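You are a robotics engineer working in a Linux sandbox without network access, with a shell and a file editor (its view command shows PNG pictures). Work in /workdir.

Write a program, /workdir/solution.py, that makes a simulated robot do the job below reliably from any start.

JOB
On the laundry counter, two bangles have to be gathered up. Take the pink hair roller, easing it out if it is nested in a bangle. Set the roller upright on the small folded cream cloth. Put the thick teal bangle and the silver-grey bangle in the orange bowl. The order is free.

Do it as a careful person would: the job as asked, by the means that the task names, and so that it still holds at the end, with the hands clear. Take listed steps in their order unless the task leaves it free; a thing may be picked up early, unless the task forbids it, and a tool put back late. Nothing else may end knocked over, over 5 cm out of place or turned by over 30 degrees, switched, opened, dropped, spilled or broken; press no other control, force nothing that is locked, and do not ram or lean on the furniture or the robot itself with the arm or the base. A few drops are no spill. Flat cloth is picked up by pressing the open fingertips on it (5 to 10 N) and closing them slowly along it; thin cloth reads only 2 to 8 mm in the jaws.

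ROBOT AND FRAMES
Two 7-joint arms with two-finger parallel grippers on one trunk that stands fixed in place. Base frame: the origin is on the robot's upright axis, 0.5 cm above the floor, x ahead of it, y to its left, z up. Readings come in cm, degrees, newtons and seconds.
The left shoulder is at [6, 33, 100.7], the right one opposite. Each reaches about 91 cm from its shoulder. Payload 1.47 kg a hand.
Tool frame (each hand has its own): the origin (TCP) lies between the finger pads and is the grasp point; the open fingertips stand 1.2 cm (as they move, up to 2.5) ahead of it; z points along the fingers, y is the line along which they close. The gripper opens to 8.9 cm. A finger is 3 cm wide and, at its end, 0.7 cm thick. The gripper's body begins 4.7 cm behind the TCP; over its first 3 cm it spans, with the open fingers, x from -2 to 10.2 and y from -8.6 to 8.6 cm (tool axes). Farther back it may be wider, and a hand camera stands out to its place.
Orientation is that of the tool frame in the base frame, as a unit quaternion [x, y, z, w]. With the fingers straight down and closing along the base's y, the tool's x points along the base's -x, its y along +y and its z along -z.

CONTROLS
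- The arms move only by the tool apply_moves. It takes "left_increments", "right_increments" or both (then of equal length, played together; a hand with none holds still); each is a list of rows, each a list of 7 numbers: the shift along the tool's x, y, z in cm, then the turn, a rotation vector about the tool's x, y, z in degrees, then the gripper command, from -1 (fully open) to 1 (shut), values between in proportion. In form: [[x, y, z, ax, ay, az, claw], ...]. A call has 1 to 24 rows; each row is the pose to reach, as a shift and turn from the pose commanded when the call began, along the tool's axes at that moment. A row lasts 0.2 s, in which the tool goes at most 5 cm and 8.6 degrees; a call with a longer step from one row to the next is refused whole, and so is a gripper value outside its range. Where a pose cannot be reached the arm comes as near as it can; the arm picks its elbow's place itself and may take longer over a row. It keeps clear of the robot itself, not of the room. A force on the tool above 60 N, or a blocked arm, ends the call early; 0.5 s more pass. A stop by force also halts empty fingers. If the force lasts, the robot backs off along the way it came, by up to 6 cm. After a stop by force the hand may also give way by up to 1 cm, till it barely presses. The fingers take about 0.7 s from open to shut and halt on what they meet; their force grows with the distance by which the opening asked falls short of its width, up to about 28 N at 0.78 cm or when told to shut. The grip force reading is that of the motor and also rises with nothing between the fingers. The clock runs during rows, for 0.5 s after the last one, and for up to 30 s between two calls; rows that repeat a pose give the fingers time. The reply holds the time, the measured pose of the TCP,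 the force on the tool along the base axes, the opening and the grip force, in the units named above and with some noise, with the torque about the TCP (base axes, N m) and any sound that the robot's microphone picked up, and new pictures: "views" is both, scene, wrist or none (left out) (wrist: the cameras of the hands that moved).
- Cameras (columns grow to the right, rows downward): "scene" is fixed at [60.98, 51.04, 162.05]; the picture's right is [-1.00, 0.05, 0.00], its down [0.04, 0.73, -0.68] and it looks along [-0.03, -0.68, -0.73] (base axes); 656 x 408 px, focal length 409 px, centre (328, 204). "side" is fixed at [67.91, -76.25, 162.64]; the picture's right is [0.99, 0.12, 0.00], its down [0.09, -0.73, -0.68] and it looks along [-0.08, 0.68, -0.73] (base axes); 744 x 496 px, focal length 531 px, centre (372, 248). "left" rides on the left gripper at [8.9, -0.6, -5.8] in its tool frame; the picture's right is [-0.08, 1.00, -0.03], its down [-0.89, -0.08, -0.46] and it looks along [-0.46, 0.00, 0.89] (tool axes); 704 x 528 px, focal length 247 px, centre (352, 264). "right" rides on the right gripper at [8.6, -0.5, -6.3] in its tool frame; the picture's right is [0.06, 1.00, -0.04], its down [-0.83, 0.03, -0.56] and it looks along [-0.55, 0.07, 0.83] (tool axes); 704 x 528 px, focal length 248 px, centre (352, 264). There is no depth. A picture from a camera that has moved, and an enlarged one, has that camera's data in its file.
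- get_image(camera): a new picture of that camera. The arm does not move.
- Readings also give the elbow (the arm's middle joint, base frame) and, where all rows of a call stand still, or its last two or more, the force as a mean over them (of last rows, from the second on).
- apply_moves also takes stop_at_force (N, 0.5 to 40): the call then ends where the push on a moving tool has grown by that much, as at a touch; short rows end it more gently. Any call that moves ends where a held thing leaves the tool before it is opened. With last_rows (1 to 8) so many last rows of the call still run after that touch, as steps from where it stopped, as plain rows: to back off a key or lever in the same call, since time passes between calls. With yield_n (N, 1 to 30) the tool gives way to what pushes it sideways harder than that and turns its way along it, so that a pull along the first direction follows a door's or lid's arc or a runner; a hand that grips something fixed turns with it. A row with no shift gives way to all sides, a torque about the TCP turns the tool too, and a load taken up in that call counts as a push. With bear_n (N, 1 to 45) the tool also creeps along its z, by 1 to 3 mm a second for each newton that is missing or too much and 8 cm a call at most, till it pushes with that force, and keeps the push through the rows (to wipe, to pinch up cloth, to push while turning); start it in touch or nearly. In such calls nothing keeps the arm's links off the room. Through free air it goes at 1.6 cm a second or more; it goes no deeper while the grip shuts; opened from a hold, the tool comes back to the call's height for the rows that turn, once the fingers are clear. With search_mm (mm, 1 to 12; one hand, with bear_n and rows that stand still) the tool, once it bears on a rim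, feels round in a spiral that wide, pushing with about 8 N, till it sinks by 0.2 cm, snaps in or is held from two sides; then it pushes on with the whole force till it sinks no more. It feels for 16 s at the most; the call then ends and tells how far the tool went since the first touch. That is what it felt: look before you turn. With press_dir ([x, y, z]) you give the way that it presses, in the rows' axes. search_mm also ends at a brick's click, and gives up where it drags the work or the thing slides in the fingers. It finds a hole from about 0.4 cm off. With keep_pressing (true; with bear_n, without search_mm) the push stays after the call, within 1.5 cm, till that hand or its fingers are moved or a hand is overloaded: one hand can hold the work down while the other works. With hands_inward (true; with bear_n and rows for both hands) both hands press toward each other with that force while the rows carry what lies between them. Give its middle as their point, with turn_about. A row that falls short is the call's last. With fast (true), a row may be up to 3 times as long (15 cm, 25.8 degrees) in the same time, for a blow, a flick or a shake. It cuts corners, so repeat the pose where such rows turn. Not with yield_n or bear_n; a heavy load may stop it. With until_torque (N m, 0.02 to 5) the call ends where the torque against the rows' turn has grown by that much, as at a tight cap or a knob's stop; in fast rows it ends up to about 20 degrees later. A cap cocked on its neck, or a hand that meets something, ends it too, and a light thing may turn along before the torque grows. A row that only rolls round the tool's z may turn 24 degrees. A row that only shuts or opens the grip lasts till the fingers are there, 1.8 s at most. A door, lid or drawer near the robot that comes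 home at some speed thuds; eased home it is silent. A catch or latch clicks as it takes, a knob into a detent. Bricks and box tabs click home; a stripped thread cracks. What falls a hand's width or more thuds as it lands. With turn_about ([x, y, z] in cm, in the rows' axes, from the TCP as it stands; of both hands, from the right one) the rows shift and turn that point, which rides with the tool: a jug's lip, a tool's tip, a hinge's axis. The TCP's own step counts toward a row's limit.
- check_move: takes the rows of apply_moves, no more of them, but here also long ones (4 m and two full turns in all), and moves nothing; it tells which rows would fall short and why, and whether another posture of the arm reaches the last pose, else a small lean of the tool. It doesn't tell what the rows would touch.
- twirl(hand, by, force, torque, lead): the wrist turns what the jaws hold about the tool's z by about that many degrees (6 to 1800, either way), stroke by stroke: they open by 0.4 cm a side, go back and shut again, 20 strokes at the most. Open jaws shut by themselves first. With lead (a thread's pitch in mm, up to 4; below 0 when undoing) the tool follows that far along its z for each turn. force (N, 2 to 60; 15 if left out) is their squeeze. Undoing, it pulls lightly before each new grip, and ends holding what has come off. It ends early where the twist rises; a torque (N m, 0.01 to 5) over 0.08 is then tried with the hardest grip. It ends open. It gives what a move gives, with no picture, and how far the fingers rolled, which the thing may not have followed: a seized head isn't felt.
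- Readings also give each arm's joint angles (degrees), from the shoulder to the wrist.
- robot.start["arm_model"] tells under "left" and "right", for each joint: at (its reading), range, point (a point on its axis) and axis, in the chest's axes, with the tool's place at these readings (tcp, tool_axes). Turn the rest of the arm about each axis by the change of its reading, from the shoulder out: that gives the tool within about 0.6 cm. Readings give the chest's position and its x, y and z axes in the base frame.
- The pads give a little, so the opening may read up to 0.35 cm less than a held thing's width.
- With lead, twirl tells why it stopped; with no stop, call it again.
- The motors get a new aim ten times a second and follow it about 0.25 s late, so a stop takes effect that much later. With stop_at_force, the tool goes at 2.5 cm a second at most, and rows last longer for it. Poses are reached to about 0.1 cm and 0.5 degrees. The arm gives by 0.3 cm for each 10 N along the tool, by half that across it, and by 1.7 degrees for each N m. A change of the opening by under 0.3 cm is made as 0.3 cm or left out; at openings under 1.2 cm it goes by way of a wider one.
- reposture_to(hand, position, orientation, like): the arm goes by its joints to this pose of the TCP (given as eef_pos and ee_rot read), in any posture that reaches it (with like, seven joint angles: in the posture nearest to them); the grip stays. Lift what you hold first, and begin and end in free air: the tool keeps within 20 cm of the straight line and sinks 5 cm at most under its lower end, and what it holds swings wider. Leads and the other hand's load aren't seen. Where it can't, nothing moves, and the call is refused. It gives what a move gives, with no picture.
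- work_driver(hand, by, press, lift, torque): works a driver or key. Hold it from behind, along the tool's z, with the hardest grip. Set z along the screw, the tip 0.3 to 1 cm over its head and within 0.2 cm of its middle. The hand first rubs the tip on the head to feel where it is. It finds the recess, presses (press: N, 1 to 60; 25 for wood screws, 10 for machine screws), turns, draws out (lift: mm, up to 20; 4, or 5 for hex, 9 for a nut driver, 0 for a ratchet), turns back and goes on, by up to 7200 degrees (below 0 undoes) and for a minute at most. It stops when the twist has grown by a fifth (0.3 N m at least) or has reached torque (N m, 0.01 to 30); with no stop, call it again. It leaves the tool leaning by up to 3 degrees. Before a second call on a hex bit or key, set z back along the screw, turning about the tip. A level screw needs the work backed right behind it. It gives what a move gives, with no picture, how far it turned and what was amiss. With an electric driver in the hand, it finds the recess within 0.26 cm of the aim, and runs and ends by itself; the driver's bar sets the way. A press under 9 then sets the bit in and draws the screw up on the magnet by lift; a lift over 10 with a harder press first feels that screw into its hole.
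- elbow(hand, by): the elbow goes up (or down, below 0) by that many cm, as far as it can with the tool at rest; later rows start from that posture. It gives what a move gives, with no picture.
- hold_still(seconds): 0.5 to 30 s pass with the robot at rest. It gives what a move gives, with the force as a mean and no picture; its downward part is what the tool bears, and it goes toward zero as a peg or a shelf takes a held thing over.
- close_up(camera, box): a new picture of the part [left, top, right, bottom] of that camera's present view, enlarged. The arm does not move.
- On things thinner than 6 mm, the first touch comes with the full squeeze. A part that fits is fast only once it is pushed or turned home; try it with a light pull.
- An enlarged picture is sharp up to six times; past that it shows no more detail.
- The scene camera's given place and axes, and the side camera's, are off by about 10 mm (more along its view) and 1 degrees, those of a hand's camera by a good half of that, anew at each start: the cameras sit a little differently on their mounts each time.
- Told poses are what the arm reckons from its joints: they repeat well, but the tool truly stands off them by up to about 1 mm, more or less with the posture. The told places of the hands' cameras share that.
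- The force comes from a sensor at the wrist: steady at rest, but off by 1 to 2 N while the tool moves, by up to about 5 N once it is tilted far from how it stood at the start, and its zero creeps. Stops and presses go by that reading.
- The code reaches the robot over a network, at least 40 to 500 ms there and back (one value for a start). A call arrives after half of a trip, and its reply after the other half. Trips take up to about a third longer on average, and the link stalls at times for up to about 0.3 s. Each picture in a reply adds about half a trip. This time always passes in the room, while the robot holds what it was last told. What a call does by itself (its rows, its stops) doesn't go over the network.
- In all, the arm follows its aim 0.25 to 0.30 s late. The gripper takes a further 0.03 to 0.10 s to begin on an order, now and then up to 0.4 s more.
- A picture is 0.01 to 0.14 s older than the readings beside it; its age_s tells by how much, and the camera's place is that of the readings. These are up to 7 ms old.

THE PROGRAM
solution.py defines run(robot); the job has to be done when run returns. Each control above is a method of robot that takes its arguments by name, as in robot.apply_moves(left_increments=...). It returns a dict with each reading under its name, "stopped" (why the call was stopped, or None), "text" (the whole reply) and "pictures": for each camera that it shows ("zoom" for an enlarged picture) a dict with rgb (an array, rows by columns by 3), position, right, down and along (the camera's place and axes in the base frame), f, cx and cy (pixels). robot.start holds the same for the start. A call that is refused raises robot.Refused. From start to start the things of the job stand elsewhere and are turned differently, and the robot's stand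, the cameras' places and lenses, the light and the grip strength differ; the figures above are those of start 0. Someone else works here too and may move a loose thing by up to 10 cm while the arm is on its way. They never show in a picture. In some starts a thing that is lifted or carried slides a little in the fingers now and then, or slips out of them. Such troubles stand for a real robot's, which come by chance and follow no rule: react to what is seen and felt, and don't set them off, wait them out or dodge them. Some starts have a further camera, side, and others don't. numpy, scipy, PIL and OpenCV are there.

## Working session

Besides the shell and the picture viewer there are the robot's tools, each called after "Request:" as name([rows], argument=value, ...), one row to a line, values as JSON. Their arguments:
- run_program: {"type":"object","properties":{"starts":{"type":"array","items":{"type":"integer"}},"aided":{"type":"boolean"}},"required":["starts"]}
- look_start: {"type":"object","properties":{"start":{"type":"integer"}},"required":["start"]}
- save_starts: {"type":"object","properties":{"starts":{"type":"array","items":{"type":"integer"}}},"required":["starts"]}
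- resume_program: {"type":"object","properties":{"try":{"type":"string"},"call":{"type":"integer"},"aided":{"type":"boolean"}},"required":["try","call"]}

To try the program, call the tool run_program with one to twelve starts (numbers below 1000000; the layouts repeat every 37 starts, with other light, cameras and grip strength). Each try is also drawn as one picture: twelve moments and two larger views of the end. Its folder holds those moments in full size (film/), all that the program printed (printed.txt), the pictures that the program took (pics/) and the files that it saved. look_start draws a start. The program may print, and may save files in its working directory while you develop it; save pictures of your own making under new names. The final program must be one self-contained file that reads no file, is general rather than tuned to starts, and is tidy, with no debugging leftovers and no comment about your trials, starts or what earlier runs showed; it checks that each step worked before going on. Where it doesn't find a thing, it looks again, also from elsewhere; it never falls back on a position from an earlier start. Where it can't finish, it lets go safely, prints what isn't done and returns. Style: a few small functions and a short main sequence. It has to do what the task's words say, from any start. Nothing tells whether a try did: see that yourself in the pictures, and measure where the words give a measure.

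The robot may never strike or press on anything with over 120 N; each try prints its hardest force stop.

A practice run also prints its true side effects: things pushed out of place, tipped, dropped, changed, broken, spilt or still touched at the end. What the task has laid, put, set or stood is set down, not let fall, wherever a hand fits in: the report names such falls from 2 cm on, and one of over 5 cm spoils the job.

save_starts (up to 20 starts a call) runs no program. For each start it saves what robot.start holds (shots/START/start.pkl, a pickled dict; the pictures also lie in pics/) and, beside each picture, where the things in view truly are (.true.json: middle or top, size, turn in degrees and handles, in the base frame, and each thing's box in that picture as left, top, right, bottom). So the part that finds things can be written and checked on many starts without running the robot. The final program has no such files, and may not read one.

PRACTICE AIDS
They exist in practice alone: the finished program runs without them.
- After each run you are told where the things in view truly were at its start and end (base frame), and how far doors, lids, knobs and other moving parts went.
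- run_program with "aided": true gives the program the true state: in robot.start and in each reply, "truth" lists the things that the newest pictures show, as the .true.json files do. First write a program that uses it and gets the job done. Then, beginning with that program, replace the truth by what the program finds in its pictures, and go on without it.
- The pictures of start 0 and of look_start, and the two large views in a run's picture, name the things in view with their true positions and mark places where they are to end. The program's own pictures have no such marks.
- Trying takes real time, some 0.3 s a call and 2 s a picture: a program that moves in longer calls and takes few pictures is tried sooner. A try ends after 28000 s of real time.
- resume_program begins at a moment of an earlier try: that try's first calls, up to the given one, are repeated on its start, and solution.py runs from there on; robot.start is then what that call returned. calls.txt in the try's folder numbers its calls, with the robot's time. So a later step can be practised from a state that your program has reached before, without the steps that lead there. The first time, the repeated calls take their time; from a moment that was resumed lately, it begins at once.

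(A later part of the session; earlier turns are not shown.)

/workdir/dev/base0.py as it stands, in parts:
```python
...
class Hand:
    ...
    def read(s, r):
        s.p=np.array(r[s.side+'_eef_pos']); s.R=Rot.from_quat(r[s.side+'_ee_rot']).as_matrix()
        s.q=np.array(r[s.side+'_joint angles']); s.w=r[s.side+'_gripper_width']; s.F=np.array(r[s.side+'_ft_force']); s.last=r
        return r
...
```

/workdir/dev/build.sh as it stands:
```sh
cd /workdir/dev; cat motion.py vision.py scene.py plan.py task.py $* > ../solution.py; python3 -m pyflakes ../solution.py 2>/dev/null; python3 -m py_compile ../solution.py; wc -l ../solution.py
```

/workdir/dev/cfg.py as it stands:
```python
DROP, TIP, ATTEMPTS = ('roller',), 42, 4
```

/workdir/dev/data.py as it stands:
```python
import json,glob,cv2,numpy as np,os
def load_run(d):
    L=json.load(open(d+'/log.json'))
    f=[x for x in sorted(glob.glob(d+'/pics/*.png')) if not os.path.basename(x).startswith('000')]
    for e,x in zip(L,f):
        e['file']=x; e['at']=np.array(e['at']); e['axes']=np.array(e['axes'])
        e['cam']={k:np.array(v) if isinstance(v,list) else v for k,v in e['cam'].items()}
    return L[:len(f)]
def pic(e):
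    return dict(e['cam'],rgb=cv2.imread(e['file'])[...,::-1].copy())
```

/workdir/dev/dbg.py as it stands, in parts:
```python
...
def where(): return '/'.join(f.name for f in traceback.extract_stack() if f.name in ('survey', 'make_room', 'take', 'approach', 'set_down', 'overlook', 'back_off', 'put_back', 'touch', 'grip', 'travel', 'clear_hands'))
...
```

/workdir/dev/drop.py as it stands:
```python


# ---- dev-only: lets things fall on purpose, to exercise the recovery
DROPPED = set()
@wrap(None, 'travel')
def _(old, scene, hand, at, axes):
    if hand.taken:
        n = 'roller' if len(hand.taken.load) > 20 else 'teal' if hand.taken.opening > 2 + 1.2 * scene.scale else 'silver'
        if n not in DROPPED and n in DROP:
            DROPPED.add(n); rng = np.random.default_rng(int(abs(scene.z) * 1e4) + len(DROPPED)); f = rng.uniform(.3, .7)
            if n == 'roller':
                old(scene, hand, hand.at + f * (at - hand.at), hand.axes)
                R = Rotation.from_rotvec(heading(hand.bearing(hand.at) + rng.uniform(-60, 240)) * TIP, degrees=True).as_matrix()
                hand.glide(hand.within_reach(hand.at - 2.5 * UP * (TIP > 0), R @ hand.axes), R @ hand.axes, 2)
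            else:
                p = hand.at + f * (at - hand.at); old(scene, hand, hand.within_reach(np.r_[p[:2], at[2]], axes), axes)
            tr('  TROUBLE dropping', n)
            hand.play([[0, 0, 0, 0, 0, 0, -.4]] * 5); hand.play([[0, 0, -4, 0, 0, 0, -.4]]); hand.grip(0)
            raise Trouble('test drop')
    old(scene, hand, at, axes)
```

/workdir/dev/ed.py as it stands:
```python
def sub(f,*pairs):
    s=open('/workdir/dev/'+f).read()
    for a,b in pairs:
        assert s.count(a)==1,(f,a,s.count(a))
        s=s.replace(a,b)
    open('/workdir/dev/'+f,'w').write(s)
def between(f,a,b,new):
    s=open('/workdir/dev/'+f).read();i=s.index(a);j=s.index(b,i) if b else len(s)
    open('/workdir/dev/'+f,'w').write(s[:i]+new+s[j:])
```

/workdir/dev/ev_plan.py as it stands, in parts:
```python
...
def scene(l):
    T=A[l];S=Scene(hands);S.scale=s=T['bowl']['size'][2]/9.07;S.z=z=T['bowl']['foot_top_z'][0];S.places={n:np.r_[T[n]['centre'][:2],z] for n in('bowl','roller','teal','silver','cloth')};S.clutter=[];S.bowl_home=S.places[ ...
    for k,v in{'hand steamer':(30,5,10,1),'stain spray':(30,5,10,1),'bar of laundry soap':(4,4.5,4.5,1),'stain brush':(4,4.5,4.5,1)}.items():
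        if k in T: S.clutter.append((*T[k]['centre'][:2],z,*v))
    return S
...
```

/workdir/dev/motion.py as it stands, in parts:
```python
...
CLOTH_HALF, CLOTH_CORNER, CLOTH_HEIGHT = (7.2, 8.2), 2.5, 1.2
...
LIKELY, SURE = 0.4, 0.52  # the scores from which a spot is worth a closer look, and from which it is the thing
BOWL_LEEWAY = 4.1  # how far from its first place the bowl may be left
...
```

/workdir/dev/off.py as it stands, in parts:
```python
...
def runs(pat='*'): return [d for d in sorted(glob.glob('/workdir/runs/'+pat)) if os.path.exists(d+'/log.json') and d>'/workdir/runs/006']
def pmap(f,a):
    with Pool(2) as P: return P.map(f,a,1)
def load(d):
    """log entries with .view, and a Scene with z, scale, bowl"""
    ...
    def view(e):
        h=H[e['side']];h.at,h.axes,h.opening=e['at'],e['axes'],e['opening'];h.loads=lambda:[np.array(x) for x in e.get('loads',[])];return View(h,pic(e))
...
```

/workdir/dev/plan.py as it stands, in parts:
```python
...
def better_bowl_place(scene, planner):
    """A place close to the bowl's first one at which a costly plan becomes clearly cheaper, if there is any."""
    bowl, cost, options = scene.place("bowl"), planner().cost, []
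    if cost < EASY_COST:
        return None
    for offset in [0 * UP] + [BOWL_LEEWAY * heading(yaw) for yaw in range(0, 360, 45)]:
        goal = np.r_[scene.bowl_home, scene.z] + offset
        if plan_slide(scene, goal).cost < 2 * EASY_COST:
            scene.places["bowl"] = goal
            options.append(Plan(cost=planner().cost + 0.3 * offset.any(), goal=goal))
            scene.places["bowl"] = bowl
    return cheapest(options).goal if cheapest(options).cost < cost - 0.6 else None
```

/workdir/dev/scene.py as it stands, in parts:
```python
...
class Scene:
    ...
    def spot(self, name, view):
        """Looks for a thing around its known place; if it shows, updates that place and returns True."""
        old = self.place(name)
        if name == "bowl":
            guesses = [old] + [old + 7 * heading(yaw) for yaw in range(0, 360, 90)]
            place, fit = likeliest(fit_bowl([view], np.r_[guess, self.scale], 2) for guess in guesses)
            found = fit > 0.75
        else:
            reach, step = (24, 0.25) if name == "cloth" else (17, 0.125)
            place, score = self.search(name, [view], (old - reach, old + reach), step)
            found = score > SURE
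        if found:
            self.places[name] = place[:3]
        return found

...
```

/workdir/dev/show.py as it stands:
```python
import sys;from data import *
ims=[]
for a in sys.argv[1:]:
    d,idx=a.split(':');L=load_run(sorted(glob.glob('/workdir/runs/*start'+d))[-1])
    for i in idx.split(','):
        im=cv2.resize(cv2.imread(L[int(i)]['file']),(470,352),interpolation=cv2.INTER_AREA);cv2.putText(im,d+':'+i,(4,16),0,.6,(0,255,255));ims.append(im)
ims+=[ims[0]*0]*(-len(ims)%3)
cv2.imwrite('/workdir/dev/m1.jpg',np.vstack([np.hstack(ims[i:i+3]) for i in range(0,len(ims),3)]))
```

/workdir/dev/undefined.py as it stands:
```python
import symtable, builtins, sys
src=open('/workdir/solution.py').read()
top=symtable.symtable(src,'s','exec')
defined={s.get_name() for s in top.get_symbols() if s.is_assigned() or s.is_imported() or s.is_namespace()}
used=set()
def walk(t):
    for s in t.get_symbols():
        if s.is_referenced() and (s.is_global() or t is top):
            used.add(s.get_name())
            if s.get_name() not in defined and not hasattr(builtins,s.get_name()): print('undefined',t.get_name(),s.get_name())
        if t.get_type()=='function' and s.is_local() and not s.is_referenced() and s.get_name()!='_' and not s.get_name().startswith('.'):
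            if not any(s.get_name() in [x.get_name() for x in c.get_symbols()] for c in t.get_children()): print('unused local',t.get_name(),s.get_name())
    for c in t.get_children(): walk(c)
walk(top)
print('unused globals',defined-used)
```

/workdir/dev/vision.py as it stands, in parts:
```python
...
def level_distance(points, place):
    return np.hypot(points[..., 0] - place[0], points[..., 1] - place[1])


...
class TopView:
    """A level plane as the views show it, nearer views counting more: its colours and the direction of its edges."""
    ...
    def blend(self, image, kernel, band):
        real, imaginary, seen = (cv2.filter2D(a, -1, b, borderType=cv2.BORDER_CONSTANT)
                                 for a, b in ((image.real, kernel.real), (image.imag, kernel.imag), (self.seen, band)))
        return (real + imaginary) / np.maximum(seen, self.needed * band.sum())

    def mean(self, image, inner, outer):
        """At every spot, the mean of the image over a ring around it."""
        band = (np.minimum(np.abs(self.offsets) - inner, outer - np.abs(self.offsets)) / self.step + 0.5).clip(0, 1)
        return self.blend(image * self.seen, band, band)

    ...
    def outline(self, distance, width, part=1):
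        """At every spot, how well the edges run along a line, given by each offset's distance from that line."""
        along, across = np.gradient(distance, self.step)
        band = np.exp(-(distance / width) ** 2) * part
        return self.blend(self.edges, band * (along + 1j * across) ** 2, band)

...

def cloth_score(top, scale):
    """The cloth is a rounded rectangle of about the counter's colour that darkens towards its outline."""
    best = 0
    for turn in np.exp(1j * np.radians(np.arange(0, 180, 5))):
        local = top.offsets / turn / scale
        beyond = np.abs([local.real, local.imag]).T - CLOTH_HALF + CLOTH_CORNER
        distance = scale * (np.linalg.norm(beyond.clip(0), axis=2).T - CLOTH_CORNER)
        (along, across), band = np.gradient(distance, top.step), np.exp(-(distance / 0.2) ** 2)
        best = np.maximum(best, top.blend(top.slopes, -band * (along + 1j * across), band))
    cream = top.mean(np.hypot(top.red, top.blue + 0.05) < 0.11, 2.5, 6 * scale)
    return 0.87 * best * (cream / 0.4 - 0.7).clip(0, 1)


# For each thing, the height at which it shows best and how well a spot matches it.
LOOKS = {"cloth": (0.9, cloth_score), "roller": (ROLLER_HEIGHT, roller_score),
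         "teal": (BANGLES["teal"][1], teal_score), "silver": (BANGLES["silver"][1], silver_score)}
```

View /workdir/dev/m1.jpg

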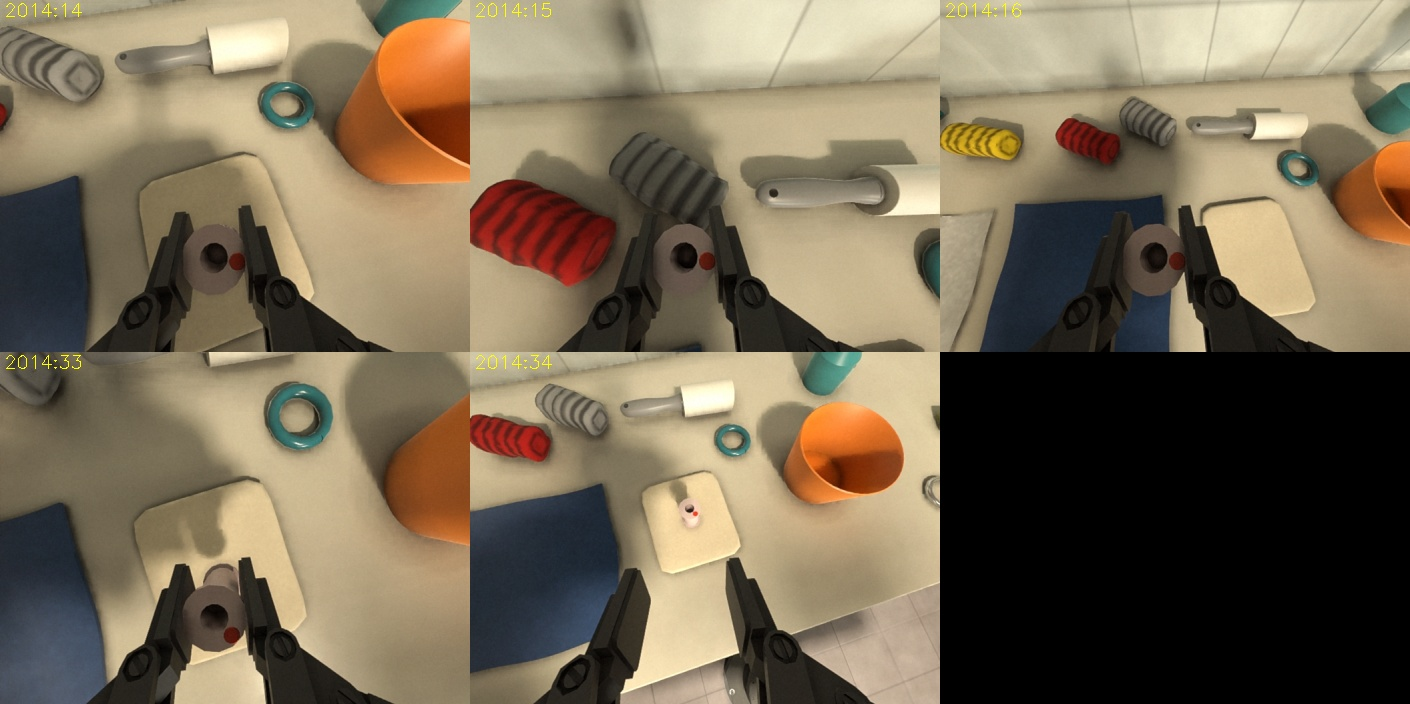

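```bash
cd /workdir/dev; cat > mk_cloth2.py <<'E'
from off import *
def one(d):
    try: L,view,S=load(d)
    except Exception as e: print(d,e);return []
    out=[]
    for i,e in enumerate(L):
        if 'cloth' in e['uses'] and e['tag']!='survey' and 'cloth' in e['truth']:
            c=np.r_[e['truth']['cloth']['centre'][:2],S.z];v=view(e)
            top=TopView([v],c-28,c+28,.25,S.z+.9*S.scale)
            for k in ('light','red','blue','seen'): setattr(top,k,getattr(top,k).astype(np.float32))
            for k in ('slopes','edges'): setattr(top,k,getattr(top,k).astype(np.complex64))
            top.grid=top.grid.astype(np.float32)
            out.append((d.split('/')[-1]+':%d'%i,e['tag'],c,S.scale,vars(top)))
    return out
if __name__=='__main__':
    R=sum(pmap(one,[d for d in runs() if d>'/workdir/runs/013']),[]);print(len(R));pickle.dump(R,open('/tmp/cloth2.pkl','wb'))
E
time python3 mk_cloth2.py
cat > ev_cloth2.py <<'E'
from off import *
R=pickle.load(open('/tmp/cloth2.pkl','rb'))
def parts(top,scale):
    A=B=0;C=0
    for turn in np.exp(1j * np.radians(np.arange(0, 180, 5))):
        local = top.offsets / turn / scale
        beyond = np.abs([local.real, local.imag]).T - CLOTH_HALF + CLOTH_CORNER
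        distance = scale * (np.linalg.norm(beyond.clip(0), axis=2).T - CLOTH_CORNER)
        (along, across), band = np.gradient(distance, top.step), np.exp(-(distance / 0.2) ** 2)
        a=top.blend(top.slopes, -band * (along + 1j * across), band);b=top.outline(distance-.1,.4)
        A=np.maximum(A,a);B=np.maximum(B,b);C=np.maximum(C,(a+b)/2)
    cream = top.mean(np.hypot(top.red, top.blue + 0.05) < 0.11, 2.5, 6 * scale)
    cream2 = top.mean(np.hypot(top.red/.1, (top.blue + 0.08)/.15) < 1, 2.5, 6 * scale)
    return A,B,C,cream,cream2
def one(i):
    n,tag,c,s,v=R[i];top=TopView.__new__(TopView);top.__dict__.update(v);D=level_distance(top.grid,c);top.needed=np.where(D<1.6,.4,.75)
    m=(D<5.5*s)&(D>2.5)&(top.seen>0)
    return n,tag,D.astype(np.float16),np.array(parts(top,s),np.float16),np.percentile(top.red[m],[20,50,80]),np.percentile(top.blue[m],[20,50,80])
if __name__=='__main__': pickle.dump(pmap(one,range(len(R))),open('/tmp/cloth2b.pkl','wb'))
E
time python3 ev_cloth2.py
cat > t.py <<'E'
import pickle,numpy as np
np.set_printoptions(precision=2,suppress=True,linewidth=200)
R=pickle.load(open('/tmp/cloth2b.pkl','rb'));g=lambda c:(c/.4-.7).clip(0,1)
for name,f in dict(old=lambda A,B,C,c,d:.87*A*g(c),cream2=lambda A,B,C,c,d:.87*A*g(d),unsigned=lambda A,B,C,c,d:B*g(d),both=lambda A,B,C,c,d:C*g(d)).items():
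    X=[]
    for n,tag,D,P,r,b in R:
        s=f(*P.astype(float));X.append((s[D<1.6].max(),s[(D>3)&(D<12)].max(),s[(D>3)&(D<22)].max(),D.flat[(s*(D<12)).argmax()]))
    X=np.array(X,float);print(name,'true',np.sort(X[:,0])[:8],np.median(X[:,0]),'rival12',np.sort(X[:,1])[-5:],'rival22',np.sort(X[:,2])[-5:],'ratio',np.sort(X[:,2]/X[:,0])[-5:],'err',np.sort(X[:,3])[-4:])
    if name=='old':
        for i in X[:,0].argsort()[:10]:
            n,tag,D,P,r,b=R[i];print('  ',n,tag,P[:,D<1.6].max(1),r,b)
print(np.percentile([r[4][1] for r in R],[0,5,50,95,100]),np.percentile([r[5][1] for r in R],[0,5,50,95,100]))
E
python3 t.py
```

```text
192
real	0m44.280s
user	1m19.073s
sys	0m5.575s
multiprocessing.pool.RemoteTraceback: 
"""
Traceback (most recent call last):
  File "/workdir/dev/ev_cloth2.py", line 18, in one
    return n,tag,D.astype(np.float16),np.array(parts(top,s),np.float16),np.percentile(top.red[m],[20,50,80]),np.percentile(top.blue[m],[20,50,80])
                                                                        ~~~~~~~~~~~~~^^^^^^^^^^^^^^^^^^^^^^^
IndexError: index -1 is out of bounds for axis 0 with size 0
"""

The above exception was the direct cause of the following exception:

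Traceback (most recent call last):
  File "/workdir/dev/ev_cloth2.py", line 19, in <module>
    if __name__=='__main__': pickle.dump(pmap(one,range(len(R))),open('/tmp/cloth2b.pkl','wb'))
                                         ~~~~^^^^^^^^^^^^^^^^^^^
  File "/workdir/dev/off.py", line 10, in pmap
    with Pool(2) as P: return P.map(f,a,1)
                              ~~~~~^^^^^^^
IndexError: index -1 is out of bounds for axis 0 with size 0

real	1m7.210s
user	1m57.786s
sys	0m14.938s
Traceback (most recent call last):
  File "/workdir/dev/t.py", line 3, in <module>
    R=pickle.load(open('/tmp/cloth2b.pkl','rb'));g=lambda c:(c/.4-.7).clip(0,1)
                  ~~~~^^^^^^^^^^^^^^^^^^^^^^^^^
FileNotFoundError: [Errno 2] No such file or directory: '/tmp/cloth2b.pkl'
```

```bash
cd /workdir/dev; sed -i "s|^R=pickle.load(open('/tmp/cloth2.pkl','rb'))|R=[r for r in pickle.load(open('/tmp/cloth2.pkl','rb')) if r[0]!='019_start2014:15']|" ev_cloth2.py; python3 ev_cloth2.py 2>&1 | tail -3; python3 t.py
```

```text
old true [0.4  0.4  0.43 0.48 0.48 0.49 0.53 0.54] 0.7421337890625 rival12 [0.47 0.47 0.48 0.51 0.52] rival22 [0.48 0.48 0.51 0.52 0.52] ratio [0.83 0.84 0.88 0.99 1.02] err [0.71 1.25 1.52 1.6 ]
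   019_start2014:14 approach [0.8  0.61 0.7  0.93 0.93] [0.01 0.01 0.02] [-0.07 -0.06 -0.05]
   013_start2034:14 approach [0.46 0.51 0.46 1.   1.  ] [-0.01 -0.    0.  ] [-0.05 -0.03 -0.02]
   015_start3716:14 approach [0.85 0.62 0.73 0.78 0.78] [0.01 0.02 0.03] [-0.06 -0.04 -0.03]
   019_start3753:14 approach [0.76 0.56 0.65 0.89 0.89] [-0.    0.    0.01] [-0.04 -0.04 -0.03]
   017_start3736:14 approach [0.55 0.49 0.51 1.   1.  ] [0.02 0.02 0.03] [-0.06 -0.04 -0.03]
   017_start3740:14 approach [0.56 0.55 0.52 1.   1.  ] [0.03 0.03 0.04] [-0.05 -0.04 -0.03]
   019_start3701:14 approach [0.61 0.5  0.53 1.   1.  ] [0.01 0.01 0.02] [-0.06 -0.04 -0.03]
   014_start3701:14 approach [0.62 0.5  0.54 1.   1.  ] [0.01 0.01 0.02] [-0.06 -0.04 -0.03]
   016_start3733:14 approach [0.66 0.49 0.57 1.   1.  ] [-0.    0.    0.01] [-0.08 -0.04 -0.02]
   016_start3724:24 overlook [0.67 0.52 0.58 0.98 0.98] [0.02 0.03 0.04] [-0.03 -0.02 -0.02]
cream2 true [0.4  0.4  0.43 0.48 0.48 0.49 0.53 0.54] 0.7421337890625 rival12 [0.47 0.47 0.48 0.51 0.52] rival22 [0.48 0.48 0.51 0.52 0.52] ratio [0.83 0.84 0.89 0.99 1.02] err [0.71 1.25 1.52 1.6 ]
unsigned true [0.47 0.47 0.49 0.49 0.49 0.49 0.5  0.5 ] 0.6357421875 rival12 [0.42 0.43 0.43 0.44 0.45] rival22 [0.43 0.43 0.43 0.44 0.45] ratio [0.81 0.82 0.82 0.83 0.91] err [0.79 0.79 0.79 0.9 ]
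both true [0.41 0.44 0.46 0.48 0.51 0.52 0.53 0.54] 0.7392578125 rival12 [0.45 0.46 0.46 0.47 0.48] rival22 [0.45 0.46 0.46 0.47 0.48] ratio [0.74 0.77 0.78 0.84 0.85] err [0.5  0.71 0.71 1.25]
[-0.02 -0.01  0.01  0.03  0.04] [-0.09 -0.07 -0.03  0.    0.03]
```

```bash
cd /workdir/dev; sed -i "s|cream2 = .*|cream2 = 1 - top.mean(np.hypot(top.red, top.blue + 0.04) > 0.11, 2.5, 6 * scale)|" ev_cloth2.py; python3 ev_cloth2.py 2>&1 | tail -3; sed -i "s/name=='old'/name=='both'/" t.py; python3 t.py; cat ev_rivals.py; python3 show.py 2034:14 3736:14 3740:14
```

```text
old true [0.4  0.4  0.43 0.48 0.48 0.49 0.53 0.54] 0.7421337890625 rival12 [0.47 0.47 0.48 0.51 0.52] rival22 [0.48 0.48 0.51 0.52 0.52] ratio [0.83 0.84 0.88 0.99 1.02] err [0.71 1.25 1.52 1.6 ]
cream2 true [0.4  0.48 0.49 0.53 0.54 0.58 0.58 0.58] 0.7421337890625 rival12 [0.47 0.47 0.48 0.51 0.52] rival22 [0.48 0.48 0.51 0.52 0.52] ratio [0.74 0.82 0.83 0.9  1.02] err [0.71 0.71 1.52 1.6 ]
unsigned true [0.47 0.47 0.49 0.49 0.49 0.5  0.5  0.5 ] 0.6357421875 rival12 [0.42 0.43 0.43 0.44 0.45] rival22 [0.44 0.45 0.46 0.47 0.47] ratio [0.77 0.79 0.82 0.82 0.83] err [0.75 0.79 0.79 0.79]
both true [0.46 0.51 0.52 0.53 0.54 0.57 0.58 0.59] 0.7392578125 rival12 [0.45 0.46 0.46 0.47 0.48] rival22 [0.45 0.46 0.46 0.47 0.48] ratio [0.75 0.77 0.78 0.84 0.85] err [0.35 0.5  0.71 0.71]
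   013_start2034:14 approach [0.46 0.51 0.46 1.   1.  ] [-0.01 -0.    0.  ] [-0.05 -0.03 -0.02]
   017_start3736:14 approach [0.55 0.49 0.51 1.   1.  ] [0.02 0.02 0.03] [-0.06 -0.04 -0.03]
   017_start3740:14 approach [0.56 0.55 0.52 1.   1.  ] [0.03 0.03 0.04] [-0.05 -0.04 -0.03]
   019_start3701:14 approach [0.61 0.5  0.53 1.   1.  ] [0.01 0.01 0.02] [-0.06 -0.04 -0.03]
   014_start3701:14 approach [0.62 0.5  0.54 1.   1.  ] [0.01 0.01 0.02] [-0.06 -0.04 -0.03]
   016_start3733:14 approach [0.66 0.49 0.57 1.   1.  ] [-0.    0.    0.01] [-0.08 -0.04 -0.02]
   016_start3724:24 overlook [0.67 0.52 0.58 0.98 0.98] [0.02 0.03 0.04] [-0.03 -0.02 -0.02]
   014_start3700:14 approach [0.67 0.51 0.59 1.   1.  ] [0.01 0.01 0.02] [-0.03 -0.    0.01]
   014_start3708:14 approach [0.7  0.51 0.59 1.   1.  ] [0.   0.01 0.01] [-0.04 -0.02 -0.02]
   019_start3708:14 approach [0.7 0.5 0.6 1.  1. ] [-0.    0.    0.01] [-0.03 -0.02 -0.02]
[-0.02 -0.01  0.01  0.03  0.04] [-0.09 -0.07 -0.03  0.    0.03]
from off import *
def job(d):
    L,view,S=load(d);vs=[view(e) for e in L[:12]];s=S.scale;out=[]
    for n in LOOKS:
        h,rate=LOOKS[n];c=np.array(L[11]['truth'][n]['centre']);top=TopView(vs,*WORK_AREA,.25,S.z+h*s);sc=rate(top,s);D=level_distance(top.grid,c)
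        sc[(level_distance(top.grid,(0,0))<40)|(level_distance(top.grid,S.places['bowl'])<7)]*=.3
        r=sc*(D>(5 if n=='cloth' else 2));p=top.peak(r);w=14 if n=='cloth' else 7;top=TopView(vs,p-w,p+w-1e-6,w/80,p[2])
        G=top.light-(top.red+top.blue)/3;rgb=(np.exp(np.dstack([G+top.blue,G,G+top.red]))-8).clip(0,255).astype(np.uint8)
        cv2.putText(rgb,'%s %s %.2f/%.2f'%(d[-4:],n[:3],r.max(),sc[D<1].max()),(2,12),0,.4,(0,255,255))
        out.append((sc[D<1].max(),r.max(),rgb))
    return out
R=pmap(job,sum([runs(p) for p in sys.argv[1:]],[]));rows=[]
for i,n in enumerate(LOOKS):
    E=sorted([r[i] for r in R],key=lambda e:e[0]-e[1]);print(n,np.percentile([e[:2] for e in E],[0,50,100],axis=0).T);rows.append(np.hstack([e[2] for e in E[:7]]))
cv2.imwrite('m1.jpg',np.vstack(rows))
```

View /workdir/dev/m1.jpg

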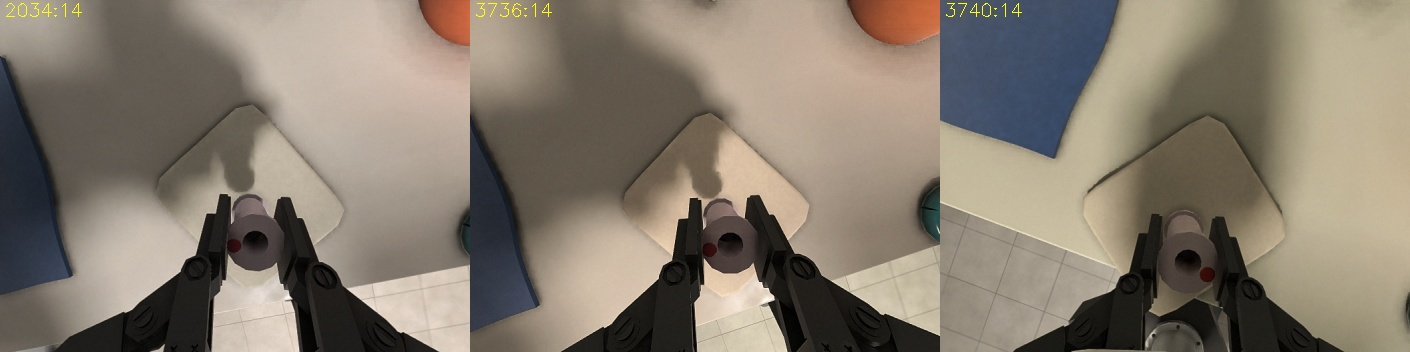

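```bash
cd /workdir/dev && python3 - <<'E'
from ed import *
between('scene.py' if 'def cloth_score' in open('scene.py').read() else 'vision.py','        best = np.maximum(best, top.blend(top.slopes','\n\n\n# For each thing','''        darkening = top.blend(top.slopes, -band * (along + 1j * across), band)
        best = np.maximum(best, (darkening + top.outline(distance - 0.1, 0.4)) / 2)
    coloured = top.mean(np.hypot(top.red, top.blue + 0.04) > 0.11, 2.5, 6 * scale)
    return best * (1.8 - coloured / 0.4).clip(0, 1)''')
sub('plan.py',('''            scene.places["bowl"] = goal
            options.append(Plan(cost=planner().cost + 0.3 * offset.any(), goal=goal))
''','''            effort = 0.3 * offset.any() + 3 * (level_distance(goal, bowl) > BOWL_LEEWAY + 0.5)
            scene.places["bowl"] = goal
            options.append(Plan(cost=planner().cost + effort, goal=goal))
'''))
sub('scene.py',('            found = score > SURE\n','            found = score > SURE and level_distance(place, old) < 15\n'))
E
sh build.sh; python3 undefined.py | grep -v "unused local"; time python3 ev_rivals.py '014*' '015*' '016*' '017*'
```

```text
971 ../solution.py
unused globals {'run'}
cloth [[0.56 0.77 0.84]
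 [0.3  0.35 0.43]]
roller [[0.66 0.94 1.09]
 [0.21 0.3  0.57]]
teal [[0.66 0.86 0.96]
 [0.17 0.23 0.33]]
silver [[0.52 0.76 0.85]
 [0.3  0.39 0.46]]
real	3m12.266s
user	6m13.727s
sys	0m6.035s
```

```bash
cd /workdir/dev && (OMP_NUM_THREADS=1 OPENBLAS_NUM_THREADS=1 nohup nice python3 ev_plan.py upset > upset.txt 2>&1 &) ; echo "DROP, TIP = ('roller', 'teal', 'silver'), 0" > cfg.py; sh build.sh dbg.py drop.py cfg.py
```

```text
1062 ../solution.py
```

Request:
run_program(starts=[3737,3742,3750], aided=true)

```text
start 3737: the program ran to its end; ended at 472 s after 210 calls; force stops 0; side effects: none; picture: runs/020_start3737/film.png
truly, at the start (base frame, cm): hair roller middle [72.5, -38.5, 86.8], turned -171.0 degrees; polishing cloth middle [65.2, 13.9, 84.5], turned -89.0 degrees; bangle middle [72.5, -38.5, 84.6], turned -171.0 degrees; drip bowl middle [87.6, -28.5, 88.3], turned 8.0 degrees; bangle middle [58.7, -41.9, 84.4], turned 110.0 degrees
truly, at the end (base frame, cm): hair roller middle [65.0, 13.9, 88.0], turned -150.0 degrees; polishing cloth middle [65.2, 13.9, 84.5], turned -89.0 degrees; bangle middle [87.1, -29.1, 85.0], turned 39.0 degrees; drip bowl middle [87.6, -28.5, 88.3], turned 8.0 degrees; bangle middle [85.7, -28.7, 86.1], turned -131.0 degrees
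truly, parts that move: hand steamer steam switch slides from 0 (shut) to 13 (open) mm: 0 at the start, 0 to 0 on the way, 0 at the end; stain spray trigger turns from 0 (shut) to 20 (open) degrees: -0 at the start, -0 to -0 on the way, -0 at the end; tumble dryer water tank slides from 0 (shut) to 192 (open) mm: 0 at the start, 0 to 0 on the way, 0 at the end; laundry chest duster drawer slides from 0 (shut) to 378 (open) mm: 0 at the start, 0 to 0 on the way, 0 at the end
Trouble: test drop
Trouble: the hair roller has not been found
Trouble: test drop
Trouble: the teal bangle does not show in the bowl
Trouble: test drop
Trouble: the silver bangle does not show in the bowl
The hair roller is upright on the cloth.
The teal bangle is in the bowl.
The silver bangle is in the bowl.

start 3742: the program ran to its end; ended at 1559 s after 739 calls; force stops 0; side effects: roller tipped; jewellery on the floor; drip bowl was pushed out of place; picture: runs/020_start3742/film.png
truly, at the start (base frame, cm): hair roller middle [58.9, 8.1, 83.1], turned -45.0 degrees; polishing cloth middle [68.5, 26.9, 80.8], turned -13.0 degrees; bangle middle [58.9, 8.1, 80.9], turned -45.0 degrees; drip bowl middle [73.3, 1.4, 84.5], turned -88.0 degrees; bangle middle [69.3, -22.5, 80.8], turned -43.0 degrees
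truly, at the end (base frame, cm): hair roller middle [69.5, 16.5, 81.8], turned -90.0 degrees; polishing cloth middle [68.5, 26.9, 80.8], turned -13.0 degrees; bangle middle [57.1, -0.8, -0.2], turned -89.0 degrees; drip bowl middle [79.7, -2.7, 84.5], turned -89.0 degrees; bangle middle [79.2, -4.0, 81.1], turned 160.0 degrees
truly, parts that move: tumble dryer door turns from 0 (shut) to 130 (open) degrees: 0 at the start, 0 to 0 on the way, 0 at the end
Trouble: test drop
Trouble: the hair roller has not been found
Trouble: the hair roller has not been found
Trouble: the hair roller has not been found
Trouble: the hair roller has not been found
Trouble: the hair roller has not been found
Trouble: the hair roller has not been found
Trouble: the hair roller has not been found
Trouble: test drop
Trouble: the teal bangle does not show in the bowl
Trouble: the teal bangle does not show in the bowl
Trouble: the teal bangle does not show in the bowl
Trouble: the teal bangle does not show in the bowl
Trouble: the teal bangle does not show in the bowl
Trouble: the teal bangle does not show in the bowl
Trouble: the teal bangle does not show in the bowl
Trouble: test drop
Trouble: the silver bangle does not show in the bowl
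Trouble: the right hand fell short
Trouble: the right hand fell short
Trouble: the hair roller has not been found
Trouble: the hair roller has not been found
Trouble: the hair roller has not been found
Trouble: the hair roller has not been found
Trouble: the hair roller has not been found
Trouble: the hair roller has not been found
Trouble: the hair roller has not been found
Trouble: the hair roller has not been found
NOT DONE: the hair roller has not been seen upright on the cloth.
NOT DONE: the teal bangle has not been seen in the bowl.
The silver bangle is in the bowl.

start 3750: the program ran to its end; ended at 1401 s after 699 calls; force stops 0; side effects: roller tipped; hair roller was let fall 5 cm into its place; picture: runs/020_start3750/film.png
truly, at the start (base frame, cm): hair roller middle [68.9, -14.8, 87.3], turned -168.0 degrees; polishing cloth middle [76.3, 14.1, 85.0], turned -146.0 degrees; bangle middle [68.9, -14.8, 85.1], turned -168.0 degrees; drip bowl middle [84.9, -8.3, 88.8], turned -6.0 degrees; bangle middle [62.5, -34.5, 84.9], turned 101.0 degrees
truly, at the end (base frame, cm): hair roller middle [73.1, -4.2, 85.9], turned -115.0 degrees; polishing cloth middle [76.3, 14.1, 85.0], turned -146.0 degrees; bangle middle [4.7, -18.1, 5.3], turned 62.0 degrees; drip bowl middle [82.5, -5.2, 88.8], turned -3.0 degrees; bangle middle [81.7, -4.7, 85.3], turned -162.0 degrees
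truly, parts that move: stain spray trigger turns from 0 (shut) to 20 (open) degrees: -0 at the start, -0 to -0 on the way, -0 at the end
Trouble: test drop
Trouble: the hair roller has not been found
Trouble: the hair roller has not been found
Trouble: the hair roller has not been found
Trouble: the hair roller has not been found
Trouble: the hair roller has not been found
Trouble: the hair roller has not been found
Trouble: the hair roller has not been found
Trouble: test drop
Trouble: the teal bangle does not show in the bowl
Trouble: the teal bangle does not show in the bowl
Trouble: the teal bangle does not show in the bowl
Trouble: the teal bangle does not show in the bowl
Trouble: the teal bangle does not show in the bowl
Trouble: the teal bangle does not show in the bowl
Trouble: the teal bangle does not show in the bowl
Trouble: test drop
Trouble: the silver bangle does not show in the bowl
Trouble: the hair roller has not been found
Trouble: the hair roller has not been found
Trouble: the hair roller has not been found
Trouble: the hair roller has not been found
Trouble: the hair roller has not been found
Trouble: the hair roller has not been found
Trouble: the hair roller has not been found
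Trouble: the hair roller has not been found
NOT DONE: the hair roller has not been seen upright on the cloth.
NOT DONE: the teal bangle has not been seen in the bowl.
The silver bangle is in the bowl.
```

```bash
cd /workdir/runs/020_start3742 && awk '/dropping silver/{f=1} f' trace.txt | grep -v "survey" | sed 's/the force on the tool changed.*//; s/ in tool.*//' | cut -c1-175 | head -52; sh /workdir/dev/build.sh dbg.py
```

```text
  TROUBLE dropping silver
    r t 912.3 approach [71.58 -7.38 95.12] w 6.25 F [0.5, 0.6, -0.1] q [ 155  -57 -106   81  -64   61   13]  
      moved bowl [73.3  1.4 84.5] -> [79.7 -2.7 84.5] tilt 0
      moved silver [70.  -5.5 92.4] -> [70.7 -9.3 80.8] tilt 0
    r t 913.4 approach [70.17 -8.11 98.86] w 6.25 F [0.4, 0.4, 0.2] q [ 152  -54 -102   82  -62   64   12]  
    r t 916.4 approach/grip [70.19 -8.11 98.84] w 0.0 F [0.2, 0.4, -0.2] q [ 152  -54 -102   82  -62   64   12]  
  TROUBLE test drop
    r t 918.3 back_off/grip [70.19 -8.11 98.84] w 0.0 F [0.2, 0.4, -0.2] q [ 152  -54 -102   82  -62   64   12]  
    r t 920.9 back_off/grip [70.19 -8.11 98.84] w 1.48 F [0.2, 0.5, -0.3] q [ 152  -54 -102   82  -62   64   12]  
    r t 922.6 overlook/travel [67.   -1.82 99.73] w 1.48 F [0.1, 0.3, -0.3] q [ 148  -47 -103   99  -74   42   44]  
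  search bowl 1  [79.76 -2.71 80.37] score 1 err [ 0.06 -0.01]
  in_bowl silver False
  TROUBLE the silver bangle does not show in the bowl
  learn 13.0s [(74, -57, 30), (90, 76, 30), (100, -11, 30), (104, -48, 30), (78, -59, 4), (75, -74, 4), (93, -41, 4), (96, 86, 4), (96, 58, 4), (101, 74, 4), (104, -12, 4), (1
    r t 988.0 take/approach/travel [ 67.94 -13.35  94.41] w 8.87 F [0.6, 0.9, -0.2] q [ 133  -46 -106  110  -82   33   50]  
  search bowl 1 take/approach [79.89 -2.65 80.23] score 1 err [0.19 0.05]
  search silver 1 take/approach [70.65 -9.54 80.23] score 0.87 err [-0.05 -0.24]
  plan silver right cost 0.9 tilt 40 turn 2 roll -0 [ 71.09 -12.17  83.12]
    r t 991.7 take/grip [ 67.94 -13.36  94.44] w 2.88 F [0.6, 0.7, -0.1] q [ 133  -46 -106  110  -82   33   50]  
    r t 996.2 take [ 71.1  -12.09  85.64] w 2.88 F [0.6, 1.0, 0.1] q [ 144  -56 -117  102  -96   30   57]  
  search bowl 1 take [79.8  -2.68 80.23] score 1 err [0.1  0.02]
  search silver 1 take [70.69 -9.46 80.23] score 0.84 err [-0.01 -0.16]
    r t 1001.6 take/touch [ 71.08 -12.17  83.17] w 2.88 F [0.8, 0.6, 0.7] q [ 145  -59 -119  101 -100   30   60] stopped in row 19 (right hand): 
    r t 1004.3 take/grip [ 71.21 -12.2   83.19] w 1.08 F [0.1, 0.8, 0.1] q [ 145  -59 -119  101 -100   30   59]  
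    r t 1006.0 take [ 71.03 -12.2   85.61] w 1.08 F [0.4, 0.8, -0.2] q [ 143  -57 -117  102  -96   31   57]  
    r t 1009.5 approach/travel [ 66.93 -13.47  85.59] w 1.08 F [0.3, 0.8, -0.2] q [ 137  -52 -115  112 -100   29   63]  
    r t 1011.5 approach/travel [65.36 -9.08 95.01] w 1.08 F [0.8, 0.6, -0.6] q [ 143  -50 -101   99  -64   56   24]  
    r t 1013.8 approach/travel [78.31 -3.94 95.12] w 1.08 F [0.7, 0.8, 0.4] q [175 -76 -90  47 -87  78   9]  
  search bowl 1 approach [79.8  -2.76 80.23] score 1 err [ 0.1  -0.06]
    r t 1015.9 approach/travel [78.29 -3.88 95.  ] w 1.08 F [0.5, 0.0, -0.4] q [175 -76 -91  48 -87  78   9]  
    r t 1016.9 approach/travel [78.28 -3.88 95.01] w 1.08 F [0.7, 0.1, -0.4] q [175 -76 -91  47 -87  78   9]  
  plan bowl right cost 0.9 tilt 23 turn 0 roll -12 [80.92 -2.84 84.49]
    r t 1018.2 set_down [78.63 -3.73 93.5 ] w 1.08 F [0.8, 0.5, 0.0] q [176 -77 -91  47 -88  76   9]  
  TROUBLE the right hand fell short
    r t 1020.1 back_off/grip [78.63 -3.73 93.5 ] w 1.08 F [0.6, 0.7, -0.2] q [176 -77 -91  47 -88  76   9]  
    r t 1022.9 put_back/travel [ 67.96 -13.39  94.56] w 1.08 F [0.2, 0.5, -0.2] q [ 129  -76  -85  111 -104   61   48]  
    r t 1027.5 put_back/set_down [ 71.08 -12.22  85.55] w 1.08 F [0.3, 0.4, -0.3] q [ 136  -82  -95  104 -113   54   50]  
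    r t 1032.1 put_back/set_down/touch [ 71.13 -12.19  83.19] w 1.08 F [0.6, 1.1, 0.3] q [ 136  -84  -97  104 -116   53   51] stopped in row 18 (right hand): 
    r t 1034.2 put_back/set_down/grip [ 71.12 -12.2   83.19] w 2.88 F [0.6, 0.8, 0.0] q [ 136  -84  -97  104 -116   53   51]  
    r t 1036.0 put_back/set_down [ 71.1  -12.16  85.61] w 2.88 F [0.5, 1.0, -0.3] q [ 136  -82  -95  104 -113   54   50]  
    r t 1037.9 put_back/set_down [ 67.96 -13.5   94.54] w 2.88 F [0.4, 0.6, -0.3] q [ 129  -76  -85  111 -104   60   48]  
  learn 12.1s [(90, 78, 30), (100, -11, 30), (104, -48, 30), (74, -70, 4), (78, -59, 4), (93, -41, 4), (96, 85, 4), (96, 58, 4), (100, 74, 4), (104, -11, 4), (102, -48, 4)] [a
    r t 1099.9 take/approach/travel [66.19 -8.65 94.73] w 8.87 F [0.6, 0.7, -0.1] q [134 -64 -91 110 -98  54  56]  
  search bowl 1 take/approach [79.8  -2.69 80.32] score 1 err [0.1  0.01]
  search silver 1 take/approach [70.67 -9.67 80.32] score 0.81 err [-0.13 -0.17]
  plan silver right cost 0.9 tilt 40 turn -2 roll -0 [69.34 -7.37 83.21]
    r t 1103.8 take/grip [66.18 -8.65 94.68] w 2.88 F [0.9, 0.7, 0.0] q [134 -64 -91 110 -98  54  56]  
    r t 1108.4 take [69.26 -7.33 85.71] w 2.88 F [0.4, 0.3, -0.3] q [ 143  -71 -102  104 -109   48   60]  
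  search bowl 1 take [79.7  -2.72 80.32] score 1 err [ 0.   -0.02]
  search silver 1 take [70.74 -9.44 80.32] score 0.80 err [-0.06  0.06]
    r t 1113.9 take/touch [69.36 -7.37 83.18] w 2.88 F [0.9, 0.7, 0.4] q [ 144  -73 -104  103 -112   47   61] stopped in row 19 (right hand): 
    r t 1116.6 take/grip [69.35 -7.38 83.19] w 1.04 F [0.4, 0.4, -0.3] q [ 143  -73 -104  103 -112   47   61]  
1041 ../solution.py
```

```bash
cd /workdir/runs/020_start3742 && grep -B14 "dropping silver" trace.txt | sed 's/the force on the tool changed.*//; s/ in tool.*//' | cut -c1-150; echo; grep " r t.*survey" trace.txt | grep "\[ 21\." | cut -c1-130; echo; grep -c . trace.txt; awk '/dropping silver/{f=1} f' trace.txt | grep "stopped\|moved bowl" | cut -c1-160;  awk '/dropping silver/{f=1} f' trace.txt | grep " set_down" | cut -c1-130; ls film
```

```text
  learn 11.7s [(73, -62, 30), (90, 76, 30), (100, -11, 30), (104, -49, 30), (74, -73, 4), (78, -59, 4), (93, -41, 4), (96, 86, 4), (96, 59, 4), (101, 
    r t 886.4 take/approach/travel [ 66.09 -25.8   94.54] w 8.87 F [0.2, 0.7, -0.4] q [ 112  -40 -101  120  -82   29   53]  
  search bowl 1 take/approach [73.36  1.3  80.37] score 1 err [ 0.06 -0.1 ]
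  search silver 1 take/approach [ 69.4  -22.65  80.37] score 0.93 err [ 0.1  -0.15]
  plan silver right cost 0.9 tilt 40 turn 2 roll -0 [ 69.35 -25.3   83.26]
    r t 889.1 take/grip [ 66.07 -25.76  94.56] w 2.88 F [0.3, 0.9, -0.1] q [ 112  -40 -101  120  -82   29   53]  
    r t 893.6 take [ 69.38 -25.29  85.75] w 2.88 F [0.6, 0.7, -0.1] q [ 127  -50 -116  112  -99   28   64]  
  search bowl 1 take [73.3   1.29 80.37] score 1 err [ 0.   -0.11]
  search silver 1 take [ 69.36 -22.6   80.37] score 0.87 err [ 0.06 -0.1 ]
    r t 898.8 take/touch [ 69.29 -25.26  83.19] w 2.88 F [0.5, 0.9, 0.4] q [ 128  -52 -118  111 -105   27   67] stopped in row 20 (right hand): 
    r t 901.6 take/grip [ 69.28 -25.26  83.21] w 1.08 F [0.4, 1.0, 0.3] q [ 128  -52 -118  111 -105   27   67]  
    r t 903.5 take [ 69.36 -25.3   85.68] w 1.08 F [0.5, 0.8, -0.6] q [ 127  -50 -116  112 -100   27   64]  
    r t 907.4 approach/travel [ 69.33 -25.35  94.71] w 1.04 F [0.5, 1.1, -0.3] q [ 119  -44 -104  113  -82   32   50]  
    r t 910.2 approach/travel [71.59 -7.33 95.11] w 1.04 F [0.6, 0.4, -0.6] q [ 155  -57 -106   80  -64   61   12]  
  TROUBLE dropping silver

    r t 7.3 survey [ 21.16 -65.65 122.69] w 8.87 F [-0.2, 0.5, -0.1] q [-63 -24  -2  99  -1  94   1]  
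    r t 145.9 survey/travel [ 21.37 -65.76 122.66] w 8.87 F [0.1, 0.9, 0.1] q [-32 -26 -21  99 -12  96  11]  
    r t 197.9 survey/travel [ 21.37 -65.66 122.49] w 8.87 F [0.5, 0.3, 0.5] q [-17 -30 -30  99 -18  97  17]  
    r t 249.4 survey/travel [ 21.26 -65.65 122.85] w 8.87 F [0.2, 0.4, 0.2] q [ -1 -34 -36  97 -25 102  24]  
    r t 299.5 survey/travel [ 21.16 -65.68 122.44] w 8.87 F [0.1, 0.4, -0.6] q [ 12 -42 -40  97 -33 106  32]  
    r t 348.2 survey/travel [ 21.51 -65.68 122.91] w 8.87 F [-0.1, 0.6, 0.3] q [ 28 -49 -40  94 -43 114  40]  
    r t 399.0 survey/travel [ 21.52 -65.65 122.63] w 8.87 F [0.1, 0.2, 0.0] q [ 40 -57 -38  94 -51 123  48]  
    r t 613.7 survey/travel [ 21.24 -65.75 122.57] w 8.87 F [0.5, 0.1, 0.0] q [ 44 -60 -36  93 -54 126  50]  
    r t 666.1 survey/travel [ 21.15 -65.54 122.93] w 8.87 F [0.7, 0.3, 0.2] q [ 44 -60 -36  93 -54 126  50]  
    r t 720.7 survey/travel [ 21.11 -65.55 122.55] w 8.87 F [0.6, 0.4, 0.1] q [ 40 -58 -37  94 -51 123  48]  
    r t 776.3 survey/travel [ 21.23 -65.43 122.87] w 8.87 F [0.5, 0.4, 0.1] q [ 39 -57 -38  94 -51 123  48]  
    r t 829.9 survey/travel [ 21.01 -65.49 122.51] w 8.87 F [0.6, 0.4, 0.0] q [ 40 -58 -37  94 -51 123  48]  
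    r t 927.7 survey/travel [ 21.3  -65.65 122.73] w 1.48 F [0.6, 0.8, 0.4] q [ 42 -58 -37  93 -52 124  48]  
    r t 1042.2 survey/travel [ 21.08 -65.48 122.65] w 2.88 F [0.9, 0.9, 0.2] q [ 52 -65 -32  92 -59 133  55]  
    r t 1179.0 survey/travel [ 21.28 -65.61 122.72] w 2.12 F [0.4, 0.1, -0.1] q [-59 -24  -4  99  -2  95   2]  
    r t 1231.9 survey/travel [ 21.1  -65.47 123.03] w 8.87 F [0.7, 0.4, -0.1] q [-40 -26 -16  99  -8  95   8]  
    r t 1285.5 survey/travel [ 21.33 -65.57 122.58] w 8.87 F [0.6, -0.2, 0.1] q [-26 -27 -24  99 -14  97  13]  
    r t 1341.6 survey/travel [ 21.38 -65.54 122.69] w 8.87 F [0.6, 0.1, -0.2] q [-14 -30 -31  98 -19  98  18]  
    r t 1394.7 survey/travel [ 21.42 -65.67 122.95] w 8.87 F [0.7, 0.2, 0.0] q [  4 -36 -38  97 -28 103  27]  
    r t 1447.2 survey/travel [ 21.4  -65.61 122.81] w 8.87 F [0.7, 0.3, -0.2] q [ 19 -44 -40  96 -37 109  35]  
    r t 1505.0 survey/travel [ 21.36 -65.54 122.98] w 8.87 F [0.9, 0.2, -0.2] q [ 31 -51 -40  94 -45 116  42]  

666
      moved bowl [73.3  1.4 84.5] -> [79.7 -2.7 84.5] tilt 0 in tool [ 2.4 -6.7 11.9] -> [ 4.5  0.4 13.4]
    r t 1001.6 take/touch [ 71.08 -12.17  83.17] w 2.88 F [0.8, 0.6, 0.7] q [ 145  -59 -119  101 -100   30   60] stopped in row 19 (right hand): the force on th
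    r t 1032.1 put_back/set_down/touch [ 71.13 -12.19  83.19] w 1.08 F [0.6, 1.1, 0.3] q [ 136  -84  -97  104 -116   53   51] stopped in row 18 (right hand): th
    r t 1113.9 take/touch [69.36 -7.37 83.18] w 2.88 F [0.9, 0.7, 0.4] q [ 144  -73 -104  103 -112   47   61] stopped in row 19 (right hand): the force on the t
    r t 1168.4 set_down/touch [80.23 -2.04 86.49] w 0.92 F [0.3, 0.3, 0.2] q [ 10  69  37  40 -40  55  25] stopped in row 12 (right hand): the force on the tool
    r t 1018.2 set_down [78.63 -3.73 93.5 ] w 1.08 F [0.8, 0.5, 0.0] q [176 -77 -91  47 -88  76   9]  
    r t 1130.2 set_down [78.19 -2.97 93.76] w 1.01 F [0.5, 0.2, -0.2] q [176 -76 -91  48 -88  76  34]  
    r t 1165.3 set_down [80.   -2.04 87.67] w 0.92 F [0.7, 0.7, -0.3] q [  9  68  38  42 -40  56  25]  
    r t 1168.4 set_down/touch [80.23 -2.04 86.49] w 0.92 F [0.3, 0.3, 0.2] q [ 10  69  37  40 -40  55  25] stopped in row 12 (righ
    r t 1170.3 set_down/grip [80.21 -1.99 86.46] w 2.12 F [0.8, 0.3, -0.3] q [ 10  69  37  40 -40  55  25]  
    r t 1171.5 set_down [79.91 -2.07 87.56] w 2.12 F [0.6, 0.8, -0.1] q [  9  68  37  42 -40  56  25]  
    r t 1173.0 set_down [78.59 -2.69 95.1 ] w 2.12 F [0.4, 0.3, -0.2] q [  8  60  38  44 -37  61  24]  
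00_0s.png
01_38s.png
02_95s.png
03_146s.png
04_220s.png
05_319s.png
06_541s.png
07_754s.png
08_988s.png
09_1161s.png
10_1368s.png
11_1559s.png
```

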